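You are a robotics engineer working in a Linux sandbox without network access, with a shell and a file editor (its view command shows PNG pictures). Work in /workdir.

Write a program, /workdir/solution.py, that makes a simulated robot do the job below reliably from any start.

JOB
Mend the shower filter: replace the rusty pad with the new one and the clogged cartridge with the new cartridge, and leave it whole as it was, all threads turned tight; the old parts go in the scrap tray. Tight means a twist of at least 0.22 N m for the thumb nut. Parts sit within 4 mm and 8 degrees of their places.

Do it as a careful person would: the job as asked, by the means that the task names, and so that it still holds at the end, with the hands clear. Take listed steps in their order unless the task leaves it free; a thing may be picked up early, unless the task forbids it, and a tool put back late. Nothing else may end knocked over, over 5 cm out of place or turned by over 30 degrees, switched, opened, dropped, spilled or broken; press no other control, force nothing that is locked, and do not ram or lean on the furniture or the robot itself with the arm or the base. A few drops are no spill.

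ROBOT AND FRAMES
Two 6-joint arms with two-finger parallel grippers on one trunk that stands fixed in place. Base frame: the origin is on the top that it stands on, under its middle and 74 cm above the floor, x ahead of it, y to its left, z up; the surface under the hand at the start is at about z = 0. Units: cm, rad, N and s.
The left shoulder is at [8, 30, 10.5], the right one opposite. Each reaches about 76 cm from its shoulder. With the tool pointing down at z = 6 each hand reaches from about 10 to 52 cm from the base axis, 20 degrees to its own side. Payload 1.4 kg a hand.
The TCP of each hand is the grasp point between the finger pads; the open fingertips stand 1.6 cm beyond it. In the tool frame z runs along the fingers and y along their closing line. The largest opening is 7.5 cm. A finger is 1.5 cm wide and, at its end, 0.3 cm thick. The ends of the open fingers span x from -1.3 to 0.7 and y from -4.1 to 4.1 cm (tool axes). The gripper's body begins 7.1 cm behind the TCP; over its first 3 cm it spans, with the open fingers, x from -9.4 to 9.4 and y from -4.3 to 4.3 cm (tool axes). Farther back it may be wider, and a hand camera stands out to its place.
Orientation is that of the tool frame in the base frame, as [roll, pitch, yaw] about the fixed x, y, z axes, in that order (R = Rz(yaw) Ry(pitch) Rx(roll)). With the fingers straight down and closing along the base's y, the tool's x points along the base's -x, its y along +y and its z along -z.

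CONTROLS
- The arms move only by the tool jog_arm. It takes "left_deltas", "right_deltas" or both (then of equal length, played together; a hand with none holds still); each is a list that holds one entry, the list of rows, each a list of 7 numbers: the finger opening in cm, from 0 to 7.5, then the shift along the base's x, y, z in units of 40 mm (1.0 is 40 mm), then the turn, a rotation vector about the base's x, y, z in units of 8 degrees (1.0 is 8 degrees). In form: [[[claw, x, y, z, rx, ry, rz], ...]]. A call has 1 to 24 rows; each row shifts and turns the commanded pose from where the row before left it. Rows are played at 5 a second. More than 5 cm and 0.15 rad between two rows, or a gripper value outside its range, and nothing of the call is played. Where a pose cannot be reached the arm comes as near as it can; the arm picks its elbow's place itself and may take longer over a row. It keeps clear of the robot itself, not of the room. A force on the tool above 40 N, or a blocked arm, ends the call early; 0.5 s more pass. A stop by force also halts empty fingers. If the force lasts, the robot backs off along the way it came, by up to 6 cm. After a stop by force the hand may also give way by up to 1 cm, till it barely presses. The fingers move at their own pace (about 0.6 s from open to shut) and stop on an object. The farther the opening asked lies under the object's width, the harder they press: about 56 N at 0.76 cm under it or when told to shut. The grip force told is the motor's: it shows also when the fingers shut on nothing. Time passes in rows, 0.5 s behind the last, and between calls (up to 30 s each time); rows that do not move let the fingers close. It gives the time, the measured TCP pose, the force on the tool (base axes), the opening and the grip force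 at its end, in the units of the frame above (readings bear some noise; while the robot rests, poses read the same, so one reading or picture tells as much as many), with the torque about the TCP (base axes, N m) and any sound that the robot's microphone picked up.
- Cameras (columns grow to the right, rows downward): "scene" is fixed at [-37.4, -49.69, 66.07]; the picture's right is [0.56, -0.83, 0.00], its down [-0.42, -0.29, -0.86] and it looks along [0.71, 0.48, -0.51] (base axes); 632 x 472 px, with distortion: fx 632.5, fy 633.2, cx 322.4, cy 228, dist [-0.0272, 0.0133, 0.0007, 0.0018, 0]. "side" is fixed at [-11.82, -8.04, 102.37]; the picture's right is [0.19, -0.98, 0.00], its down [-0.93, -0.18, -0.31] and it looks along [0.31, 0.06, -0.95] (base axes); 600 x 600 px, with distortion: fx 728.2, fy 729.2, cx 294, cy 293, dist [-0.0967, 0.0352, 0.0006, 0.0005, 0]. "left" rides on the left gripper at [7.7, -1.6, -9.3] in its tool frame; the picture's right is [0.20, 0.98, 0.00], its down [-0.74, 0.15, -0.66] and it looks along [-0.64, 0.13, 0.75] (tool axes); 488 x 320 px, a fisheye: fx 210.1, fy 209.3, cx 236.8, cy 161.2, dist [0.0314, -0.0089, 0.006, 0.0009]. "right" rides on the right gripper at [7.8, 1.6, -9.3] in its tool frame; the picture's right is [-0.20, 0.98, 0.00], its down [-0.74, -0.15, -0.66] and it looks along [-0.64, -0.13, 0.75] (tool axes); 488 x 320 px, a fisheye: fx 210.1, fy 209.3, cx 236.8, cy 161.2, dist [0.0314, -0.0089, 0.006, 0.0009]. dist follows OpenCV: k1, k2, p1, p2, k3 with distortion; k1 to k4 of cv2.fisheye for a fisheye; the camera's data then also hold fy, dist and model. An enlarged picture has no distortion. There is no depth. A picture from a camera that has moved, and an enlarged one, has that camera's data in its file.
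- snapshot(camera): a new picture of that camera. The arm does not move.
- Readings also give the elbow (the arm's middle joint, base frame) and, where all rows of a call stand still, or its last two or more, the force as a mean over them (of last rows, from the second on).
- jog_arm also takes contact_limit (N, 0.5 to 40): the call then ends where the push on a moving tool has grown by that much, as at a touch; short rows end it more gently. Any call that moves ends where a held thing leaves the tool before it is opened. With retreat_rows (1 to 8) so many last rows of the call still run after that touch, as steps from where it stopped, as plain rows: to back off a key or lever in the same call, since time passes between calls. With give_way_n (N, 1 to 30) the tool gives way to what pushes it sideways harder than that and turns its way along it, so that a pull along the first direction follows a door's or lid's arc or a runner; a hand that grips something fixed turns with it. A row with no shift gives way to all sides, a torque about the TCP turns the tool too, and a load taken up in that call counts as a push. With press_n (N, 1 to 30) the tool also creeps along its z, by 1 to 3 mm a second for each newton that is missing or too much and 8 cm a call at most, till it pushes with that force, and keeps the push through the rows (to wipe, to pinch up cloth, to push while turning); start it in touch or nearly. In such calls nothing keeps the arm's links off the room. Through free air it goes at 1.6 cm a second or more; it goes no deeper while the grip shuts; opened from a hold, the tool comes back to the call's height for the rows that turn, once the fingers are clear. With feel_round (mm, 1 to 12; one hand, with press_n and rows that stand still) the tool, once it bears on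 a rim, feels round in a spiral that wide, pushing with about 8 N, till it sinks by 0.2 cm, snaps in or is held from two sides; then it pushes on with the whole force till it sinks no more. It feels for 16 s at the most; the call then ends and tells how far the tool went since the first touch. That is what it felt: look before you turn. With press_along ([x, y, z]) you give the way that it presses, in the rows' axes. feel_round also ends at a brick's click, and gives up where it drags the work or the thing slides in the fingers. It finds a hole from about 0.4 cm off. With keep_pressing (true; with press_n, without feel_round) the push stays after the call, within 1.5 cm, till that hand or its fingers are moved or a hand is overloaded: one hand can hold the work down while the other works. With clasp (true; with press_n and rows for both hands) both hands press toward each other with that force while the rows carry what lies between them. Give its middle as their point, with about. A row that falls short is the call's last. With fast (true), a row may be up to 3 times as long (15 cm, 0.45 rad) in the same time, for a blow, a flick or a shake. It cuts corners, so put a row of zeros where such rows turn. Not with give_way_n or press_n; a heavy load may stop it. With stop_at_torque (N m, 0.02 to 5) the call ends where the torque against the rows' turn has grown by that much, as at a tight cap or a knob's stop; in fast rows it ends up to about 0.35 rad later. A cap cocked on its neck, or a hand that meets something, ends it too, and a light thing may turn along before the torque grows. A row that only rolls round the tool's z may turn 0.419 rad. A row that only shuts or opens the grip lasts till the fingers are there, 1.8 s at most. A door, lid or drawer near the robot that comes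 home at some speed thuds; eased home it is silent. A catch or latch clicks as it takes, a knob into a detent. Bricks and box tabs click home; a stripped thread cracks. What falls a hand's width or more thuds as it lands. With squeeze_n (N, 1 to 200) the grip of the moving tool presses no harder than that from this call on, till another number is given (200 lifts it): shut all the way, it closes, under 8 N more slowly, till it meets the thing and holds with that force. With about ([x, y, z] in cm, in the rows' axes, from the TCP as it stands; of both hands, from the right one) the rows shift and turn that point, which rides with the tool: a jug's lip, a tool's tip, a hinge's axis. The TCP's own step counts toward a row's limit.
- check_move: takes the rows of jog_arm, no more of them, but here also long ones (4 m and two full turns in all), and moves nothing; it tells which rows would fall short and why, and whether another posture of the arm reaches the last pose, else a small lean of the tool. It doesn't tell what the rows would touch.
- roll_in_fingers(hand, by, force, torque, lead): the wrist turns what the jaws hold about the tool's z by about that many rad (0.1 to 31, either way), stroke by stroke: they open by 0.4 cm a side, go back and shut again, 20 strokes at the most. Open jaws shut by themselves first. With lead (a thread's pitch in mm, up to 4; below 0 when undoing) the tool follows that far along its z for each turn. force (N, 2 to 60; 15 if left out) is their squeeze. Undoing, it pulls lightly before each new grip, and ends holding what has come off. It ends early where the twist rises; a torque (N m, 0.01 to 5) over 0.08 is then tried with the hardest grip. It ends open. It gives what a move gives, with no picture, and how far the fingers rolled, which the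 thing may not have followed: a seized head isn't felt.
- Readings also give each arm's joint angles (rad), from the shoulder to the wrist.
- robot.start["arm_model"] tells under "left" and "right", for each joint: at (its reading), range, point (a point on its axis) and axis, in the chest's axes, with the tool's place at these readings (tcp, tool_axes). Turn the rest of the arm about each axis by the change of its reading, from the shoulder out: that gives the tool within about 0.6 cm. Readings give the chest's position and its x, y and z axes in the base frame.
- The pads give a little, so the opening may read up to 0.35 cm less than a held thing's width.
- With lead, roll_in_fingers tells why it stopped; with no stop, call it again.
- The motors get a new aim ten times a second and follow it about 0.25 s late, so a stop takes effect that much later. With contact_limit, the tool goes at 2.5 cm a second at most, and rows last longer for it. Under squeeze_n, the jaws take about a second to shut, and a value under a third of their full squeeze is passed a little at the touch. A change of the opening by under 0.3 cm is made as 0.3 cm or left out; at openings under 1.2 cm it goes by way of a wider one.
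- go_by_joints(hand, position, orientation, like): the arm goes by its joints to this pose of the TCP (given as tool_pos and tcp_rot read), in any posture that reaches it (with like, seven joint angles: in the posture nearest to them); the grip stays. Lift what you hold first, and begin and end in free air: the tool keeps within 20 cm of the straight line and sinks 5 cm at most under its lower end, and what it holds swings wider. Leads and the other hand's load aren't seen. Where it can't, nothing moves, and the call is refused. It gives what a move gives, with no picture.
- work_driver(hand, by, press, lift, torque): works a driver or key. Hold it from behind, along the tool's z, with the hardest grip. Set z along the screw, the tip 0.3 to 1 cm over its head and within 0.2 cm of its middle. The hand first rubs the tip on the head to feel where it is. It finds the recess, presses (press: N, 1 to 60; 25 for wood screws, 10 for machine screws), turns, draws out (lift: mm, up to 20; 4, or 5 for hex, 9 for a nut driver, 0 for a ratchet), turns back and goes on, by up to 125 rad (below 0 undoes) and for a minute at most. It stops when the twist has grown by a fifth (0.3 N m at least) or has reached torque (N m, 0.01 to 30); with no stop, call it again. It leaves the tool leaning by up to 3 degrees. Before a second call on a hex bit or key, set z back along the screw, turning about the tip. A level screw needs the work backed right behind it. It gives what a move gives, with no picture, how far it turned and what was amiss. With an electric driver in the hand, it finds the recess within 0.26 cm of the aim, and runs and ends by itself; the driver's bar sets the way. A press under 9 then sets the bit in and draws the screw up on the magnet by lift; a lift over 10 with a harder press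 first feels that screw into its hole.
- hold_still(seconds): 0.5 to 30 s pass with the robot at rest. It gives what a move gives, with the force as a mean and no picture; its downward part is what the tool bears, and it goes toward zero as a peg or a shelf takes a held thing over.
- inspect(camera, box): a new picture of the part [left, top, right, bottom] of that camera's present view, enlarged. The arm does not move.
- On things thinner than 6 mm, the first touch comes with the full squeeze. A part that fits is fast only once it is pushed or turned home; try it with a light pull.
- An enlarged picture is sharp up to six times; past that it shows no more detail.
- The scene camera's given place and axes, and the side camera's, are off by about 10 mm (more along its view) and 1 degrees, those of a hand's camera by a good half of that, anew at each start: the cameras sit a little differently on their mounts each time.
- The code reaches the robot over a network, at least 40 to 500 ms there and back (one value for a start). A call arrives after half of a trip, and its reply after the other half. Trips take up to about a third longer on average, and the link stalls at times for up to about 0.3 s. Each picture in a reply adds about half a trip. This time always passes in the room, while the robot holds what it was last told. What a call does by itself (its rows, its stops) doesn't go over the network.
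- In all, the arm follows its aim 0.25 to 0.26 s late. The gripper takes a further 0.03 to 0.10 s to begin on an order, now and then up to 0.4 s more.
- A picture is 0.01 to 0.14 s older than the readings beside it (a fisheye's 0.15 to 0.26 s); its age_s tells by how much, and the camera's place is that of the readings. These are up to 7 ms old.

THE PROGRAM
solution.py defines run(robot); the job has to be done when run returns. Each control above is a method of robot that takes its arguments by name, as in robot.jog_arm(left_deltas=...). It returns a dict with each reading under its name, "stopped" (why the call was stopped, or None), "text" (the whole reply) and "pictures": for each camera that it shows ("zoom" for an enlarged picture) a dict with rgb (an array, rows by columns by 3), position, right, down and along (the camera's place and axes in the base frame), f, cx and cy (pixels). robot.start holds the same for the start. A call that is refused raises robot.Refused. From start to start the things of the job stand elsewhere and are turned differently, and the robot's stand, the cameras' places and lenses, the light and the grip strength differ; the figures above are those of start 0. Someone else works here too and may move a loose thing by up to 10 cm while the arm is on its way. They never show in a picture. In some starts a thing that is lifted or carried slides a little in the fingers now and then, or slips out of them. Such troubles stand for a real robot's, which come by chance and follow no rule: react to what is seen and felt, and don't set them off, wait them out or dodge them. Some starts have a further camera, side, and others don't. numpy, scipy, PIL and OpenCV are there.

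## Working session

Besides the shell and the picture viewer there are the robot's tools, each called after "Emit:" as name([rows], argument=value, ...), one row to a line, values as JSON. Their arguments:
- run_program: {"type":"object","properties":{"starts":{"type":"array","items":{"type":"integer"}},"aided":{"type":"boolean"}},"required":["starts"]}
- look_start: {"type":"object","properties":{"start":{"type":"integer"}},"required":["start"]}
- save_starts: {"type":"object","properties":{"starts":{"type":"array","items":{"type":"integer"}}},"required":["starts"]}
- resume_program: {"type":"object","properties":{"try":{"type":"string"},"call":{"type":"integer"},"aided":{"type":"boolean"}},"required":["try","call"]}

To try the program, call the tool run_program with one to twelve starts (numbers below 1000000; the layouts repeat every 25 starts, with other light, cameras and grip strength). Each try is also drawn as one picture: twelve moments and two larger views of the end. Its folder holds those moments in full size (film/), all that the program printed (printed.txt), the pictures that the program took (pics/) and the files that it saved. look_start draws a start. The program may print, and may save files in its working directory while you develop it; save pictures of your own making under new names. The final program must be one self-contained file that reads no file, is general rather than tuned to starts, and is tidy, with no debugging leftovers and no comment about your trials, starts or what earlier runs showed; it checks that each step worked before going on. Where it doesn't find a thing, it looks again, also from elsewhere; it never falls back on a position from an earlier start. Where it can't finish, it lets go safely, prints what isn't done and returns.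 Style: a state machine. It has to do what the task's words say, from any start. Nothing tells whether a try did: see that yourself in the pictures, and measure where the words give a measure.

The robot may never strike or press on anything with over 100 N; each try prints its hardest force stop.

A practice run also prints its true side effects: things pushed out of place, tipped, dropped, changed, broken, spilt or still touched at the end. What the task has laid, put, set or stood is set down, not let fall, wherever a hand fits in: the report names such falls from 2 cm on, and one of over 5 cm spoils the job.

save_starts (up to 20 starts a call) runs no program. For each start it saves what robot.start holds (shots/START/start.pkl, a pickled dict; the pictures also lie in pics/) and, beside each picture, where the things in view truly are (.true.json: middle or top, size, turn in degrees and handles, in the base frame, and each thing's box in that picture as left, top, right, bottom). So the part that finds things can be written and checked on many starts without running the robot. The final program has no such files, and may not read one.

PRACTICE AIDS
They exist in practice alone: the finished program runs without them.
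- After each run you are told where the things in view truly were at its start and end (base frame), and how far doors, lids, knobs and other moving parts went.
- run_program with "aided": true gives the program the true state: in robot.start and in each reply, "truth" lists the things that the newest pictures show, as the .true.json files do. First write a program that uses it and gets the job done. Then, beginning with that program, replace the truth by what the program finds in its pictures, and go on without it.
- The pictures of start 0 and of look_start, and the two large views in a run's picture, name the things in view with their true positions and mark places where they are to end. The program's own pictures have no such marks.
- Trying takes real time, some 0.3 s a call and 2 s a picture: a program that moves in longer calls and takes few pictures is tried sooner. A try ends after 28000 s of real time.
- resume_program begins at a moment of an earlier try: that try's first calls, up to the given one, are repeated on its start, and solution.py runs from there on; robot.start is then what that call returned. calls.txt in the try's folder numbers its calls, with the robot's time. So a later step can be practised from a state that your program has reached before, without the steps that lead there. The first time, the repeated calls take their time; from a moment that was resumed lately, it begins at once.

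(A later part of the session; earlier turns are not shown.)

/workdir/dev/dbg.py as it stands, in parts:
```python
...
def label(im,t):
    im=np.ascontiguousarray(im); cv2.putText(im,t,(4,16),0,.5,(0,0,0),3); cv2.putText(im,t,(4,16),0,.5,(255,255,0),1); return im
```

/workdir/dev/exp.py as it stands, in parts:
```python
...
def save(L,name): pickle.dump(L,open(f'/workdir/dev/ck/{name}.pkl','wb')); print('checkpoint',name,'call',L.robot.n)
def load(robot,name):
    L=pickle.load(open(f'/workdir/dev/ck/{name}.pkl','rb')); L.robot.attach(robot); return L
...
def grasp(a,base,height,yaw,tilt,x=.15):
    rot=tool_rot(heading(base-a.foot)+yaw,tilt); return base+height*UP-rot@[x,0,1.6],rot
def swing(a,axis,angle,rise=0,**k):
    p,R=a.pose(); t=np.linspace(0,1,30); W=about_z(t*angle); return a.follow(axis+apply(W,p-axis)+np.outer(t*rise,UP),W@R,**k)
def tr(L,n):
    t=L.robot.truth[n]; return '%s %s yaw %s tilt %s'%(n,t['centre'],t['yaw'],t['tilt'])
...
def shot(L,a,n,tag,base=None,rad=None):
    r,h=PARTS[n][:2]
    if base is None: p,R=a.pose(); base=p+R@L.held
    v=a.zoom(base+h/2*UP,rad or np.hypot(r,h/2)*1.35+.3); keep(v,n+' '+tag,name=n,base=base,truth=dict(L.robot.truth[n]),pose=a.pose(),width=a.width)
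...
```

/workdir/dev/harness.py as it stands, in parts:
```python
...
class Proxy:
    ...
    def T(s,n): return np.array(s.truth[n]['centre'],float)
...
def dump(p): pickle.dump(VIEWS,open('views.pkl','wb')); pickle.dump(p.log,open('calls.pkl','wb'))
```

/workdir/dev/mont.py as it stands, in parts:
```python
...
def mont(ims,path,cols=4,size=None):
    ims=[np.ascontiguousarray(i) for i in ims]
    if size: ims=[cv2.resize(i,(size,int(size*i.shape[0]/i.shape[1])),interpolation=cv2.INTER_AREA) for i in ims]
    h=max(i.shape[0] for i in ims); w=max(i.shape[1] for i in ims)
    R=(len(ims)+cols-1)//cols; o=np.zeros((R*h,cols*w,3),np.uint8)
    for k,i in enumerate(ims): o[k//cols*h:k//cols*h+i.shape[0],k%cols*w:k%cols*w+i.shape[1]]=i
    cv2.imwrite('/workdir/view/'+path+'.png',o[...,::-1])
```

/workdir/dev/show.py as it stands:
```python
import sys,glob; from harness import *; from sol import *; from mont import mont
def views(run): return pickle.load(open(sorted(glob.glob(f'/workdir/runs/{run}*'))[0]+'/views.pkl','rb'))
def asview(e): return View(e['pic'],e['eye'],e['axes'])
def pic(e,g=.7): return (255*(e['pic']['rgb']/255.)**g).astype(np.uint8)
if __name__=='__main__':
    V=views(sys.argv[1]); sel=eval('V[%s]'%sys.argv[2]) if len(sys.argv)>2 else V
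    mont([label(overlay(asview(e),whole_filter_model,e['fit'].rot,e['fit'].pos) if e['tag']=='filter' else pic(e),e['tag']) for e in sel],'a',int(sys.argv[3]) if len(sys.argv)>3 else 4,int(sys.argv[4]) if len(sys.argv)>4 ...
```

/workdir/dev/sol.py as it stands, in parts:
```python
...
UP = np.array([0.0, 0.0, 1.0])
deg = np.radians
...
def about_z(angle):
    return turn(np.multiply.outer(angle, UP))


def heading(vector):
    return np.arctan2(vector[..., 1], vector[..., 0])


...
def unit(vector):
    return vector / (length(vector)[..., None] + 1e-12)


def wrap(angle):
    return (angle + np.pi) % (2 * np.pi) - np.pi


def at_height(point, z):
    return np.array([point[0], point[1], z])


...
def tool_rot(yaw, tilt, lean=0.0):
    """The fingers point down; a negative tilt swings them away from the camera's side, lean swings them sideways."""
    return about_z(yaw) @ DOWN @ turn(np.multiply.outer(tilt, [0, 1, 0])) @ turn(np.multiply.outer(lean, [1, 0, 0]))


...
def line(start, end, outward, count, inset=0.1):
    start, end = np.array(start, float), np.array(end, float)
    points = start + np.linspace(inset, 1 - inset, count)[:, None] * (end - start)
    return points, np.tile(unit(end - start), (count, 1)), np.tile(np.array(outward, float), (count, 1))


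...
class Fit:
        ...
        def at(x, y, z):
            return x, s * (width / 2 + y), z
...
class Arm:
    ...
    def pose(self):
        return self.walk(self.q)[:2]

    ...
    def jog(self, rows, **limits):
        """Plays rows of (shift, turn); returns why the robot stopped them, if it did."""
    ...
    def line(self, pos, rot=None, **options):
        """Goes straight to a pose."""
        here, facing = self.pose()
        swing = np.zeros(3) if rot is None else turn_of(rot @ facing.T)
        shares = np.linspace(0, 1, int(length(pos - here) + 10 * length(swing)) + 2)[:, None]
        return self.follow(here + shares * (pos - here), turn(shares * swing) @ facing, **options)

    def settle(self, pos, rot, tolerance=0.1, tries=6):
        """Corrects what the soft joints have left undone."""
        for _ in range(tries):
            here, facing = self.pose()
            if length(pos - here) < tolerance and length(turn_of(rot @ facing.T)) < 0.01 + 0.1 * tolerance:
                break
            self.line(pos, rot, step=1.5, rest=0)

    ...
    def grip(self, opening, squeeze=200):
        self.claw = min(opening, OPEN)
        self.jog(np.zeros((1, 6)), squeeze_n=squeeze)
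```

View /workdir/view/a.png

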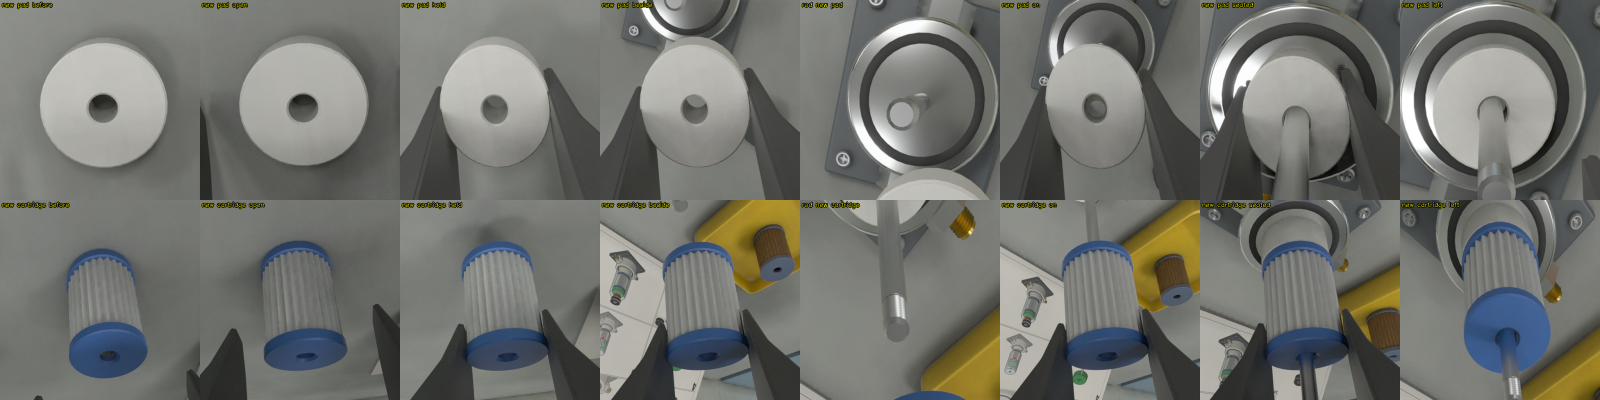

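Emit:
resume_program(try="017_start0", call=384, aided=true)

```text
start 0: the program ran to its end; ended at 720 s after 105 calls; force stops 0; side effects: sf nut is still touched; picture: runs/018_start0/film.png
truly, at the start (base frame, cm): new pad middle [16.3, -15.0, 1.0], turned -114.0 degrees; new cartridge middle [31.5, -27.7, 3.0], turned -142.0 degrees; spreader disc middle [23.5, -5.0, 12.6], turned -90.0 degrees; filter bell middle [23.5, -5.0, 9.1], turned -90.0 degrees; sealing ring middle [23.5, -5.0, 14.6], turned -90.0 degrees; thumb nut middle [23.5, -5.0, 16.0], turned -90.0 degrees; rusty pad middle [23.5, -5.0, 5.0], turned -90.0 degrees; clogged cartridge middle [23.5, -5.0, 9.0], turned -90.0 degrees; scrap tray top [26.6, 14.3, 0.4], turned -93.0 degrees; scrap tray middle [26.6, 14.3, 1.5], turned -93.0 degrees; leaflet middle [49.4, 1.1, 13.3], turned -93.0 degrees
truly, at the end (base frame, cm): new pad middle [23.6, -5.0, 5.0], turned -109.0 degrees; new cartridge middle [23.5, -4.9, 9.0], turned -87.0 degrees; spreader disc middle [23.6, -4.9, 12.6], turned -16.0 degrees; filter bell middle [23.6, -5.0, 9.1], turned -91.0 degrees; sealing ring middle [23.5, -4.9, 14.7], turned -88.0 degrees; thumb nut middle [23.2, -4.9, 17.2], turned -60.0 degrees; rusty pad middle [14.5, 4.1, 1.0], turned -8.0 degrees; clogged cartridge middle [26.9, 15.1, 3.4], turned -80.0 degrees; scrap tray top [26.6, 14.3, 0.4], turned -93.0 degrees; scrap tray middle [26.6, 14.3, 1.5], turned -93.0 degrees; leaflet middle [49.4, 1.1, 13.3], turned -93.0 degrees
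19.77 -51.66   7.64]
   yaw 0.0 gap 5.4 margin 0.34
    filter bell [26.1, -1.4, 22.6] yaw -91.0 tilt 1 nominal [26.24 -1.78 22.44]
  z 16.7 miss [-0.03 -0.05 -0.14] F [ 0.4   0.77 -0.19] T [-0.01 -0.02  0.02]
  z 16.2 miss [-0.01  0.01  0.01] F [ 0.21  0.97 -0.11] T [-0.01  0.    0.02]
  z 15.7 miss [ 0.03  0.06 -0.01] F [ 0.33  0.9  -0.21] T [ 0.02  0.04 -0.02]
  z 15.2 miss [-0.01 -0.05 -0.08] F [ 0.27  0.09 -0.7 ] T [ 0.02 -0.01 -0.05]
    filter bell [23.4, -4.8, 20.3] yaw -91.0 tilt 1 nominal [23.49 -5.04 20.22]
  z 12.3 miss [ 0.08  0.02 -0.  ] F [ 0.78  1.02 -0.18] T [0.01 0.04 0.01]
  z 9.5 miss [ 0.01 -0.03  0.07] F [ 0.49  1.06 -0.25] T [-0.01  0.03  0.01]
  z 6.7 miss [0.01 0.   0.17] F [ 0.33  0.54 -0.35] T [-0.05  0.02 -0.03]
  z 3.8 miss [-0.05 -0.16  0.2 ] F [-0.34 -2.51  3.46] T [ 0.17  0.08 -0.01]
    filter bell [23.6, -5.0, 9.1] yaw -91.0 tilt 0
   yaw 0.0 gap 7.5 margin 0.65
sealing ring grip miss [-0.06  0.01  0.05] w 2.5
  lifted t 677.6 p [ 33.5  -39.79   4.9 ] st [ -0.03 -24.79  -0.07] F [ 1.5  0.2 -0.1] T [ 0.03  0.05 -0.04] w 2.5 g 11.3 
    sealing ring [35.0, -39.3, 3.4] yaw -162.0 tilt 0 nominal [ 34.07 -39.98   3.44]
   yaw 0.0 gap 10.4 margin 0.44
    sealing ring [25.4, -2.6, 17.6] yaw -89.0 tilt 1 nominal [25.4 -2.7 17.6]
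  z 16.7 miss [-0.05 -0.07 -0.04] F [0.38 0.9  0.62] T [-0.02  0.03  0.01]
  z 16.2 miss [0.05 0.01 0.03] F [0.18 0.21 0.27] T [-0.01 -0.01 -0.02]
  z 15.7 miss [ 0.03 -0.01  0.49] F [ 0.77 -0.31  3.03] T [0.01 0.01 0.01]
  z 15.2 miss [-0.06 -0.04 -0.4 ] F [0.37 0.53 0.41] T [-0.02  0.01 -0.01]
    sealing ring [23.4, -5.0, 15.2] yaw -88.0 tilt 7 nominal [23.42 -5.06 15.25]
  z 14.0 miss [-0.08  0.03  0.24] F [0.77 0.45 1.91] T [0.02 0.04 0.02]
    sealing ring [23.5, -4.9, 14.7] yaw -88.0 tilt 0
   yaw 90.0 gap 2.8 margin 0.37
thumb nut grip miss [-0.07 -0.06 -0.13] w 3.51
  lifted t 707.3 p [ 32.23 -14.66   5.43] st [ 90.26 -25.1   -0.49] F [ 0.  -0.6  0.3] T [ 0.   -0.03 -0.01] w 3.51 g 16.8 
    thumb nut [32.2, -14.1, 4.0] yaw 5.0 tilt 0 nominal [ 32.03 -14.14   4.04]
   yaw 0.0 gap 10.8 margin 0.42
    thumb nut [25.7, -2.3, 17.9] yaw -60.0 tilt 2 nominal [25.91 -2.35 17.89]
  z 16.7 miss [-0.07 -0.02 -0.01] F [0.51 1.22 0.47] T [ 0.02 -0.05  0.01]
  z 16.2 miss [0.   0.05 0.09] F [0.21 0.71 1.16] T [-0.01  0.01 -0.02]
  z 15.7 miss [-0.02 -0.    0.55] F [-0.48  0.43  3.01] T [-0.03  0.01  0.  ]
    thumb nut [23.2, -4.9, 17.2] yaw -60.0 tilt 2 nominal [23.51 -4.96 17.16]
checkpoint nuton call 489
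```

```bash
cd /workdir/dev; ls ck; head -22 ../runs/018_start0/printed.txt; python3 show.py 018 : 8 200
```

```text
bare.pkl
cart.pkl
nut0.pkl
nut1.pkl
nut2.pkl
nuton.pkl
off3.pkl
pad.pkl
   yaw -30.0 gap 3.2 margin 0.39
spreader disc grip miss [-0.09  0.01 -0.02] w 4.37
  lifted t 602.7 p [ 24.57 -35.68   4.98] st [-31.21 -25.11  -0.22] F [ 0.6  1.  -0.3] T [ 0.   -0.02  0.02] w 4.37 g 9.2 
    spreader disc [25.7, -35.7, 3.7] yaw -117.0 tilt 0 nominal [ 25.03 -36.09   3.71]
   yaw 0.0 gap 8.3 margin 0.44
    spreader disc [25.9, -1.9, 17.6] yaw -16.0 tilt 1 nominal [26.04 -2.01 17.6 ]
  z 16.7 miss [0.06 0.15 0.08] F [0.32 0.54 0.58] T [-0.03  0.03  0.  ]
  z 16.2 miss [ 0.1  -0.04 -0.1 ] F [0.41 1.39 0.89] T [ 0.   -0.01 -0.03]
  z 15.7 miss [-0.01 -0.12  0.05] F [-0.11  0.91  0.56] T [-0.02 -0.02  0.  ]
  z 15.2 miss [0.06 0.03 0.1 ] F [ 0.67 -0.12  0.62] T [-0.02  0.01  0.01]
    spreader disc [23.6, -4.9, 16.0] yaw -16.0 tilt 1 nominal [23.56 -4.96 15.9 ]
  z 13.5 miss [-0.01 -0.08 -0.2 ] F [0.3  0.79 0.59] T [-0.02  0.02  0.04]
  z 11.8 miss [0.05 0.04 0.19] F [0.78 0.73 1.62] T [ 0.01 -0.02  0.  ]
    spreader disc [23.5, -4.9, 12.6] yaw -16.0 tilt 0
   yaw 0.0 gap 3.6 margin 0.62
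filter bell grip miss [ 0.12 -0.02 -0.02] w 5.67
  lifted t 638.4 p [ 19.61 -51.19   9.49] st [ -0.3  -29.22  -0.04] F [-0.8  0.1 -1.6] T [0.01 0.   0.02] w 5.67 g 16.0 
    filter bell [21.4, -51.3, 7.7] yaw 158.0 tilt 1 nominal [ 19.77 -51.66   7.64]
   yaw 0.0 gap 5.4 margin 0.34
    filter bell [26.1, -1.4, 22.6] yaw -91.0 tilt 1 nominal [26.24 -1.78 22.44]
  z 16.7 miss [-0.03 -0.05 -0.14] F [ 0.4   0.77 -0.19] T [-0.01 -0.02  0.02]
  z 16.2 miss [-0.01  0.01  0.01] F [ 0.21  0.97 -0.11] T [-0.01  0.    0.02]
```

View /workdir/view/a.png

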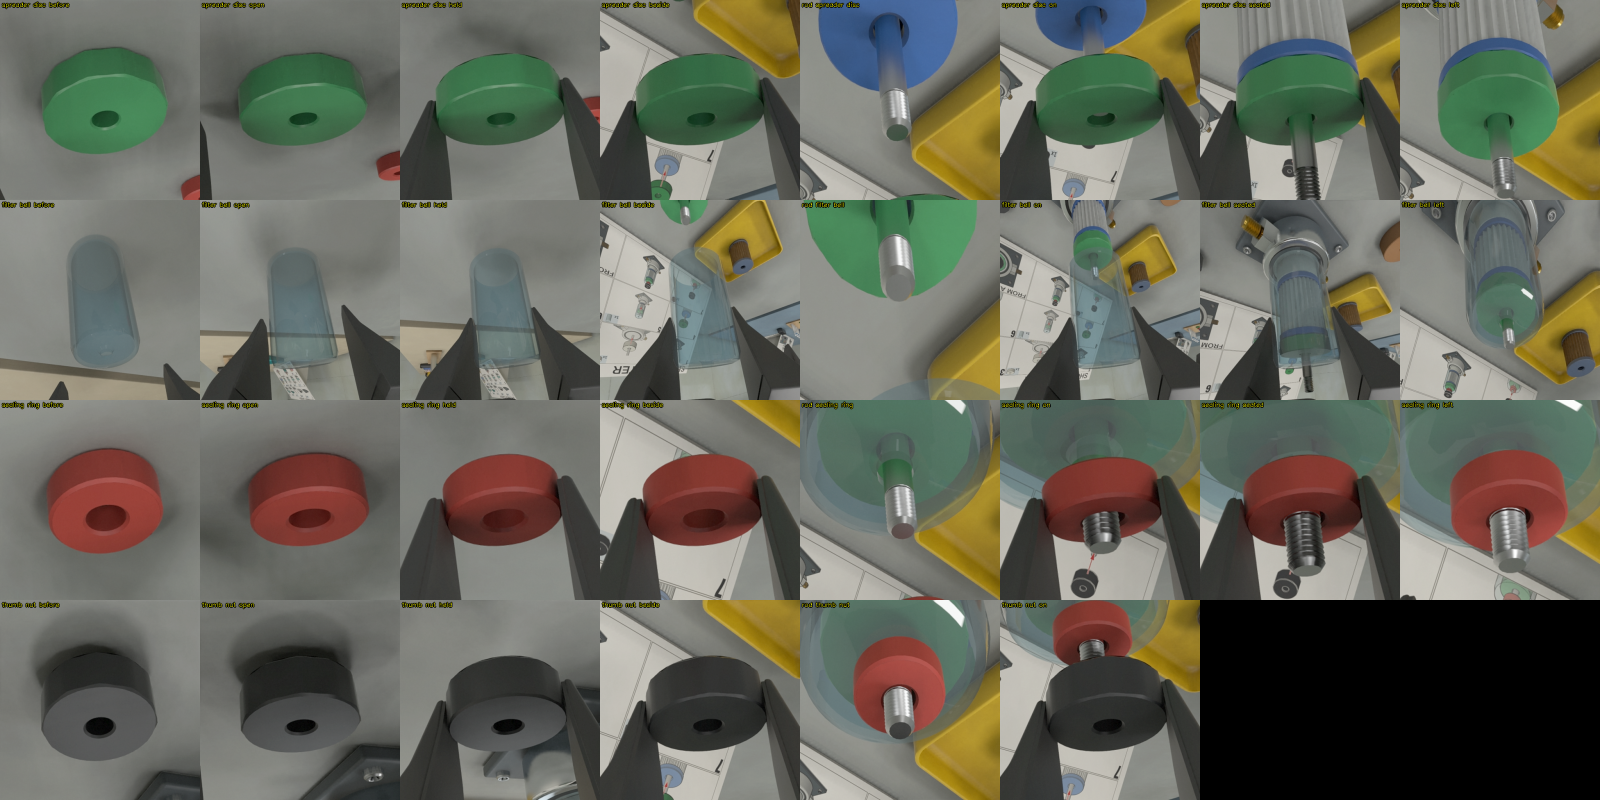

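```bash
cd /workdir/dev; cat > ../solution.py <<'E'
import sys; sys.path.insert(0,'/workdir/dev')
from exp import *
def run(robot):
    L=load(robot,'nuton'); a=L.arms[1]; F=at_height(L.site,0); n='thumb nut'
    try:
        p,R=a.pose(); R=tool_rot(heading(F-a.foot),deg(-25)); L.held=L.held+R.T@[-.28,.08,0]; side=unit(at_height(R[:,0],0)); at=lambda z,o=0: F+z*UP+o*side-R@L.held
        for o in (.3,.2,-.2,.12,0):
            a.line(at(16.9,o),R); a.settle(at(16.9,o),R,.08,3)
            for z in (16.45,15.9,15.4): a.line(at(z,o),R,step=.4,rest=2)
            shot(L,a,n,'try'); print(o,'miss',a.pose()[0]-at(15.87,o),'F',a.force,tr(L,n))
        for k in range(26):
            if k==0: swing(a,F,deg(-55),rest=2)
            else: 
                p,R=grasp(a,F+z*UP,.9,deg(55),deg(-25)); a.settle(p,R,.1,2); a.grip(0,20); t0=a.torque; swing(a,F,deg(-110),rest=2,turn_step=.145)
            shot(L,a,n,'turned',F+15.5*UP); print(k,L.robot.n,tr(L,n),'z %.2f'%a.pose()[0][2],a.force,a.torque,a.width); z=L.robot.T(n)[2]-.9
            a.grip(4.6); swing(a,F,deg(110),rest=0,turn_step=.145)
            if z<15.25: break
        save(L,'near')
    finally: dump(L.robot)
E
```

```text
(no output)
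```

Emit:
resume_program(try="018_start0", call=489, aided=true)

```text
start 0: the program ran to its end; ended at 956 s after 136 calls; force stops 0; side effects: none; picture: runs/019_start0/film.png
truly, at the start (base frame, cm): new pad middle [16.3, -15.0, 1.0], turned -114.0 degrees; new cartridge middle [31.5, -27.7, 3.0], turned -142.0 degrees; spreader disc middle [23.5, -5.0, 12.6], turned -90.0 degrees; filter bell middle [23.5, -5.0, 9.1], turned -90.0 degrees; sealing ring middle [23.5, -5.0, 14.6], turned -90.0 degrees; thumb nut middle [23.5, -5.0, 16.0], turned -90.0 degrees; rusty pad middle [23.5, -5.0, 5.0], turned -90.0 degrees; clogged cartridge middle [23.5, -5.0, 9.0], turned -90.0 degrees; scrap tray top [26.6, 14.3, 0.4], turned -93.0 degrees; scrap tray middle [26.6, 14.3, 1.5], turned -93.0 degrees; leaflet middle [49.4, 1.1, 13.3], turned -93.0 degrees
truly, at the end (base frame, cm): new pad middle [23.6, -5.0, 5.0], turned -109.0 degrees; new cartridge middle [23.5, -4.9, 9.0], turned -87.0 degrees; spreader disc middle [23.6, -4.9, 12.6], turned -16.0 degrees; filter bell middle [23.6, -5.0, 9.1], turned -91.0 degrees; sealing ring middle [23.5, -4.9, 14.7], turned -88.0 degrees; thumb nut middle [23.5, -5.0, 16.1], turned -41.0 degrees; rusty pad middle [14.5, 4.1, 1.0], turned -8.0 degrees; clogged cartridge middle [26.9, 15.1, 3.4], turned -80.0 degrees; scrap tray top [26.6, 14.3, 0.4], turned -93.0 degrees; scrap tray middle [26.6, 14.3, 1.5], turned -93.0 degrees; leaflet middle [49.4, 1.1, 13.3], turned -93.0 degrees
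0.3 miss [ 0.08  0.25 -0.06] F [0.15 0.81 4.22] thumb nut [23.5, -5.0, 16.7] yaw -60.0 tilt 0
0.2 miss [ 0.06  0.13 -0.02] F [0.21 0.18 3.48] thumb nut [23.5, -5.0, 16.7] yaw -58.0 tilt 0
-0.2 miss [ 0.07 -0.01  0.4 ] F [ 0.09 -0.39  5.23] thumb nut [23.9, -4.9, 17.2] yaw -58.0 tilt 3
0.12 miss [-0.01  0.06  0.01] F [0.31 0.43 3.08] thumb nut [23.5, -5.0, 16.7] yaw -58.0 tilt 0
0 miss [ 0.   -0.04  0.03] F [0.89 0.27 2.83] thumb nut [23.5, -5.0, 16.7] yaw -57.0 tilt 0
0 531 thumb nut [23.5, -5.0, 16.7] yaw -110.0 tilt 0 z 18.14 [-0.74 -0.47  2.5 ] [-0.24  0.01  0.04] 3.46
1 537 thumb nut [23.5, -5.0, 16.7] yaw 141.0 tilt 0 z 18.19 [ 0.48 -0.88 -0.04] [0.01 0.03 0.07] 3.46
2 542 thumb nut [23.5, -5.0, 16.7] yaw 34.0 tilt 0 z 18.16 [-0.04 -0.14 -0.65] [-0.2  -0.01  0.07] 3.51
3 549 thumb nut [23.5, -5.0, 16.6] yaw -75.0 tilt 0 z 18.11 [ 0.79 -1.24  0.04] [-0.06  0.03  0.07] 3.43
4 555 thumb nut [23.5, -5.0, 16.6] yaw 177.0 tilt 0 z 17.99 [ 0.2   0.22 -0.22] [-0.09 -0.04  0.07] 3.51
5 562 thumb nut [23.5, -5.0, 16.5] yaw 69.0 tilt 0 z 18.08 [ 0.77 -0.7  -0.08] [0.07 0.03 0.03] 3.46
6 568 thumb nut [23.5, -5.0, 16.5] yaw -40.0 tilt 0 z 18.02 [ 0.77 -0.45 -0.1 ] [-0.17  0.09  0.08] 3.46
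7 573 thumb nut [23.5, -5.0, 16.5] yaw -148.0 tilt 0 z 18.01 [-0.31 -0.66 -0.28] [-0.11 -0.01  0.  ] 3.51
8 578 thumb nut [23.5, -5.0, 16.4] yaw 104.0 tilt 0 z 18.07 [ 0.03 -0.14  0.04] [-0.13 -0.05  0.01] 3.43
9 583 thumb nut [23.5, -5.0, 16.4] yaw -4.0 tilt 0 z 17.88 [-0.36 -0.87 -1.21] [-0.18 -0.03  0.07] 3.51
10 588 thumb nut [23.5, -5.0, 16.4] yaw -112.0 tilt 0 z 17.98 [-0.04 -0.92  0.52] [-0.18 -0.01 -0.02] 3.48
11 594 thumb nut [23.5, -5.0, 16.3] yaw 139.0 tilt 0 z 17.84 [ 0.09 -1.51  0.14] [ 0.16 -0.04  0.08] 3.43
12 601 thumb nut [23.5, -5.0, 16.3] yaw 31.0 tilt 0 z 17.69 [1.31 0.15 0.03] [-0.1   0.06  0.03] 3.51
13 607 thumb nut [23.5, -5.0, 16.2] yaw -76.0 tilt 0 z 17.75 [-0.17 -0.22  0.17] [-0.18 -0.06 -0.02] 3.43
14 612 thumb nut [23.5, -5.0, 16.2] yaw 176.0 tilt 0 z 17.79 [0.   0.52 0.72] [-0.25  0.04  0.04] 3.51
15 617 thumb nut [23.5, -5.0, 16.2] yaw 68.0 tilt 0 z 17.66 [-0.06  0.1   0.07] [-0.19 -0.06  0.06] 3.48
16 623 thumb nut [23.5, -5.0, 16.1] yaw -41.0 tilt 0 z 17.73 [ 0.17 -0.93  0.19] [ 0.16 -0.01  0.04] 3.43
checkpoint near call 625
```

```bash
cd /workdir/dev; cat > ../solution.py <<'E'
import sys; sys.path.insert(0,'/workdir/dev')
from exp import *
def run(robot):
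    L=load(robot,'near'); a=L.arms[1]; F=at_height(L.site,0); n='thumb nut'
    try:
        for k,sq in enumerate((20,20,20,20,20,50)):
            p,R=grasp(a,F+15.15*UP,.9,deg(45),deg(-25)); a.settle(p,R,.1,2); a.grip(0,sq); o=''; y0=heading(a.pose()[1][:,1])
            for i in range(9):
                a.jog(np.array([[0,0,0,0,0,0]]*0+[np.r_[(about_z(-deg(10))-np.eye(3))@(a.pose()[0]-F),0,0,-deg(10)]*.5]*2+[np.zeros(6)]*2))
                o+=' %.0f:%.2f'%(np.degrees(wrap(y0-heading(a.pose()[1][:,1]))),a.torque[2])
                if 'crack' in a.robot.last['text']: o+=' CRACK'
            shot(L,a,n,'turned',F+15.1*UP); print(k,L.robot.n,tr(L,n),tr(L,'sealing ring'),a.width,a.robot.last.get('right_gripper_force')); print('    ',o)
            a.grip(4.6); p,R=grasp(a,F+15.15*UP,.9,deg(45),deg(-25)); swing(a,F,wrap(heading(R[:,1])-heading(a.pose()[1][:,1])),rest=0,turn_step=.145)
    finally: dump(L.robot)
E
```

```text
(no output)
```

Emit:
resume_program(try="019_start0", call=625, aided=true)

```text
start 0: the program ran to its end; ended at 1082 s after 87 calls; force stops 0; side effects: none; picture: runs/020_start0/film.png
truly, at the start (base frame, cm): new pad middle [16.3, -15.0, 1.0], turned -114.0 degrees; new cartridge middle [31.5, -27.7, 3.0], turned -142.0 degrees; spreader disc middle [23.5, -5.0, 12.6], turned -90.0 degrees; filter bell middle [23.5, -5.0, 9.1], turned -90.0 degrees; sealing ring middle [23.5, -5.0, 14.6], turned -90.0 degrees; thumb nut middle [23.5, -5.0, 16.0], turned -90.0 degrees; rusty pad middle [23.5, -5.0, 5.0], turned -90.0 degrees; clogged cartridge middle [23.5, -5.0, 9.0], turned -90.0 degrees; scrap tray top [26.6, 14.3, 0.4], turned -93.0 degrees; scrap tray middle [26.6, 14.3, 1.5], turned -93.0 degrees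; leaflet middle [49.4, 1.1, 13.3], turned -93.0 degrees
truly, at the end (base frame, cm): new pad middle [23.6, -5.0, 5.0], turned -109.0 degrees; new cartridge middle [23.5, -4.9, 9.0], turned -87.0 degrees; spreader disc middle [23.6, -4.9, 12.6], turned -16.0 degrees; filter bell middle [23.6, -5.0, 9.1], turned -91.0 degrees; sealing ring middle [23.5, -4.9, 14.7], turned -89.0 degrees; thumb nut middle [23.5, -5.0, 16.0], turned -87.0 degrees; rusty pad middle [14.5, 4.1, 1.0], turned -8.0 degrees; clogged cartridge middle [26.9, 15.1, 3.4], turned -80.0 degrees; scrap tray top [26.6, 14.3, 0.4], turned -93.0 degrees; scrap tray middle [26.6, 14.3, 1.5], turned -93.0 degrees; leaflet middle [49.4, 1.1, 13.3], turned -93.0 degrees
0 638 thumb nut [23.5, -5.0, 16.1] yaw -127.0 tilt 0 sealing ring [23.5, -4.9, 14.7] yaw -88.0 tilt 0 3.51 None
      10:-0.02 20:0.02 30:0.05 40:0.01 50:0.04 60:0.06 71:0.05 81:0.00 91:0.03
1 652 thumb nut [23.5, -5.0, 16.1] yaw 145.0 tilt 0 sealing ring [23.5, -4.9, 14.7] yaw -88.0 tilt 0 3.46 None
      9:0.08 20:-0.02 30:0.01 40:0.08 50:0.09 60:0.03 70:0.08 81:-0.01 91:0.05
2 667 thumb nut [23.5, -5.0, 16.0] yaw 55.0 tilt 0 sealing ring [23.5, -4.9, 14.7] yaw -88.0 tilt 0 3.46 None
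      10:0.05 20:0.06 30:0.09 41:0.03 51:0.07 60:0.01 71:0.00 81:0.00 91:0.02
3 681 thumb nut [23.5, -5.0, 16.0] yaw -35.0 tilt 0 sealing ring [23.5, -4.9, 14.7] yaw -88.0 tilt 0 3.46 None
      10:0.06 20:0.02 30:0.08 40:0.03 50:0.09 60:0.05 70:0.01 81:0.03 91:0.06
4 696 thumb nut [23.5, -5.0, 16.0] yaw -55.0 tilt 0 sealing ring [23.5, -4.9, 14.7] yaw -88.0 tilt 0 0.0 None
      9:0.12 18:0.29 27:0.37 39:0.26 48:0.27 59:0.25 70:0.12 82:-0.02 93:0.02
5 710 thumb nut [23.5, -5.0, 16.0] yaw -87.0 tilt 0 sealing ring [23.5, -4.9, 14.7] yaw -89.0 tilt 0 0.0 None
      7:0.56 16:0.73 25:0.93 35:0.86 45:0.71 53:1.20 67:0.54 78:0.50 92:-0.03
```

```bash
cd /workdir/dev; python3 - <<'E'
from show import *
V=views('013')+views('014')+views('017')+views('018')
sel=[e for e in V if e['tag'] in ('thumb nut over table','thumb nut before','spreader disc before','spreader disc held','filter bell before','filter bell left','filter bell held','new cartridge before')]
sel=[sel[i] for i in range(len(sel))]; print([e['tag'] for e in sel])
ims=[]
for t in ('thumb nut before','spreader disc over table','filter bell left','filter bell over table','new cartridge before','new pad held'):
    e=[e for e in V if e['tag']==t][0]; im=e['pic']['rgb'].astype(float); lo,hi=np.percentile(im,[1,99]); ims.append(label((255*np.clip((im-lo)/(hi-lo),0,1)**.8).astype(np.uint8),t))
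mont(ims,'a',3)
E
```

```text
['thumb nut over table', 'filter bell before', 'filter bell held', 'filter bell left', 'spreader disc before', 'spreader disc held', 'new cartridge before', 'spreader disc before', 'spreader disc held', 'filter bell before', 'filter bell held', 'filter bell left', 'thumb nut before']
```

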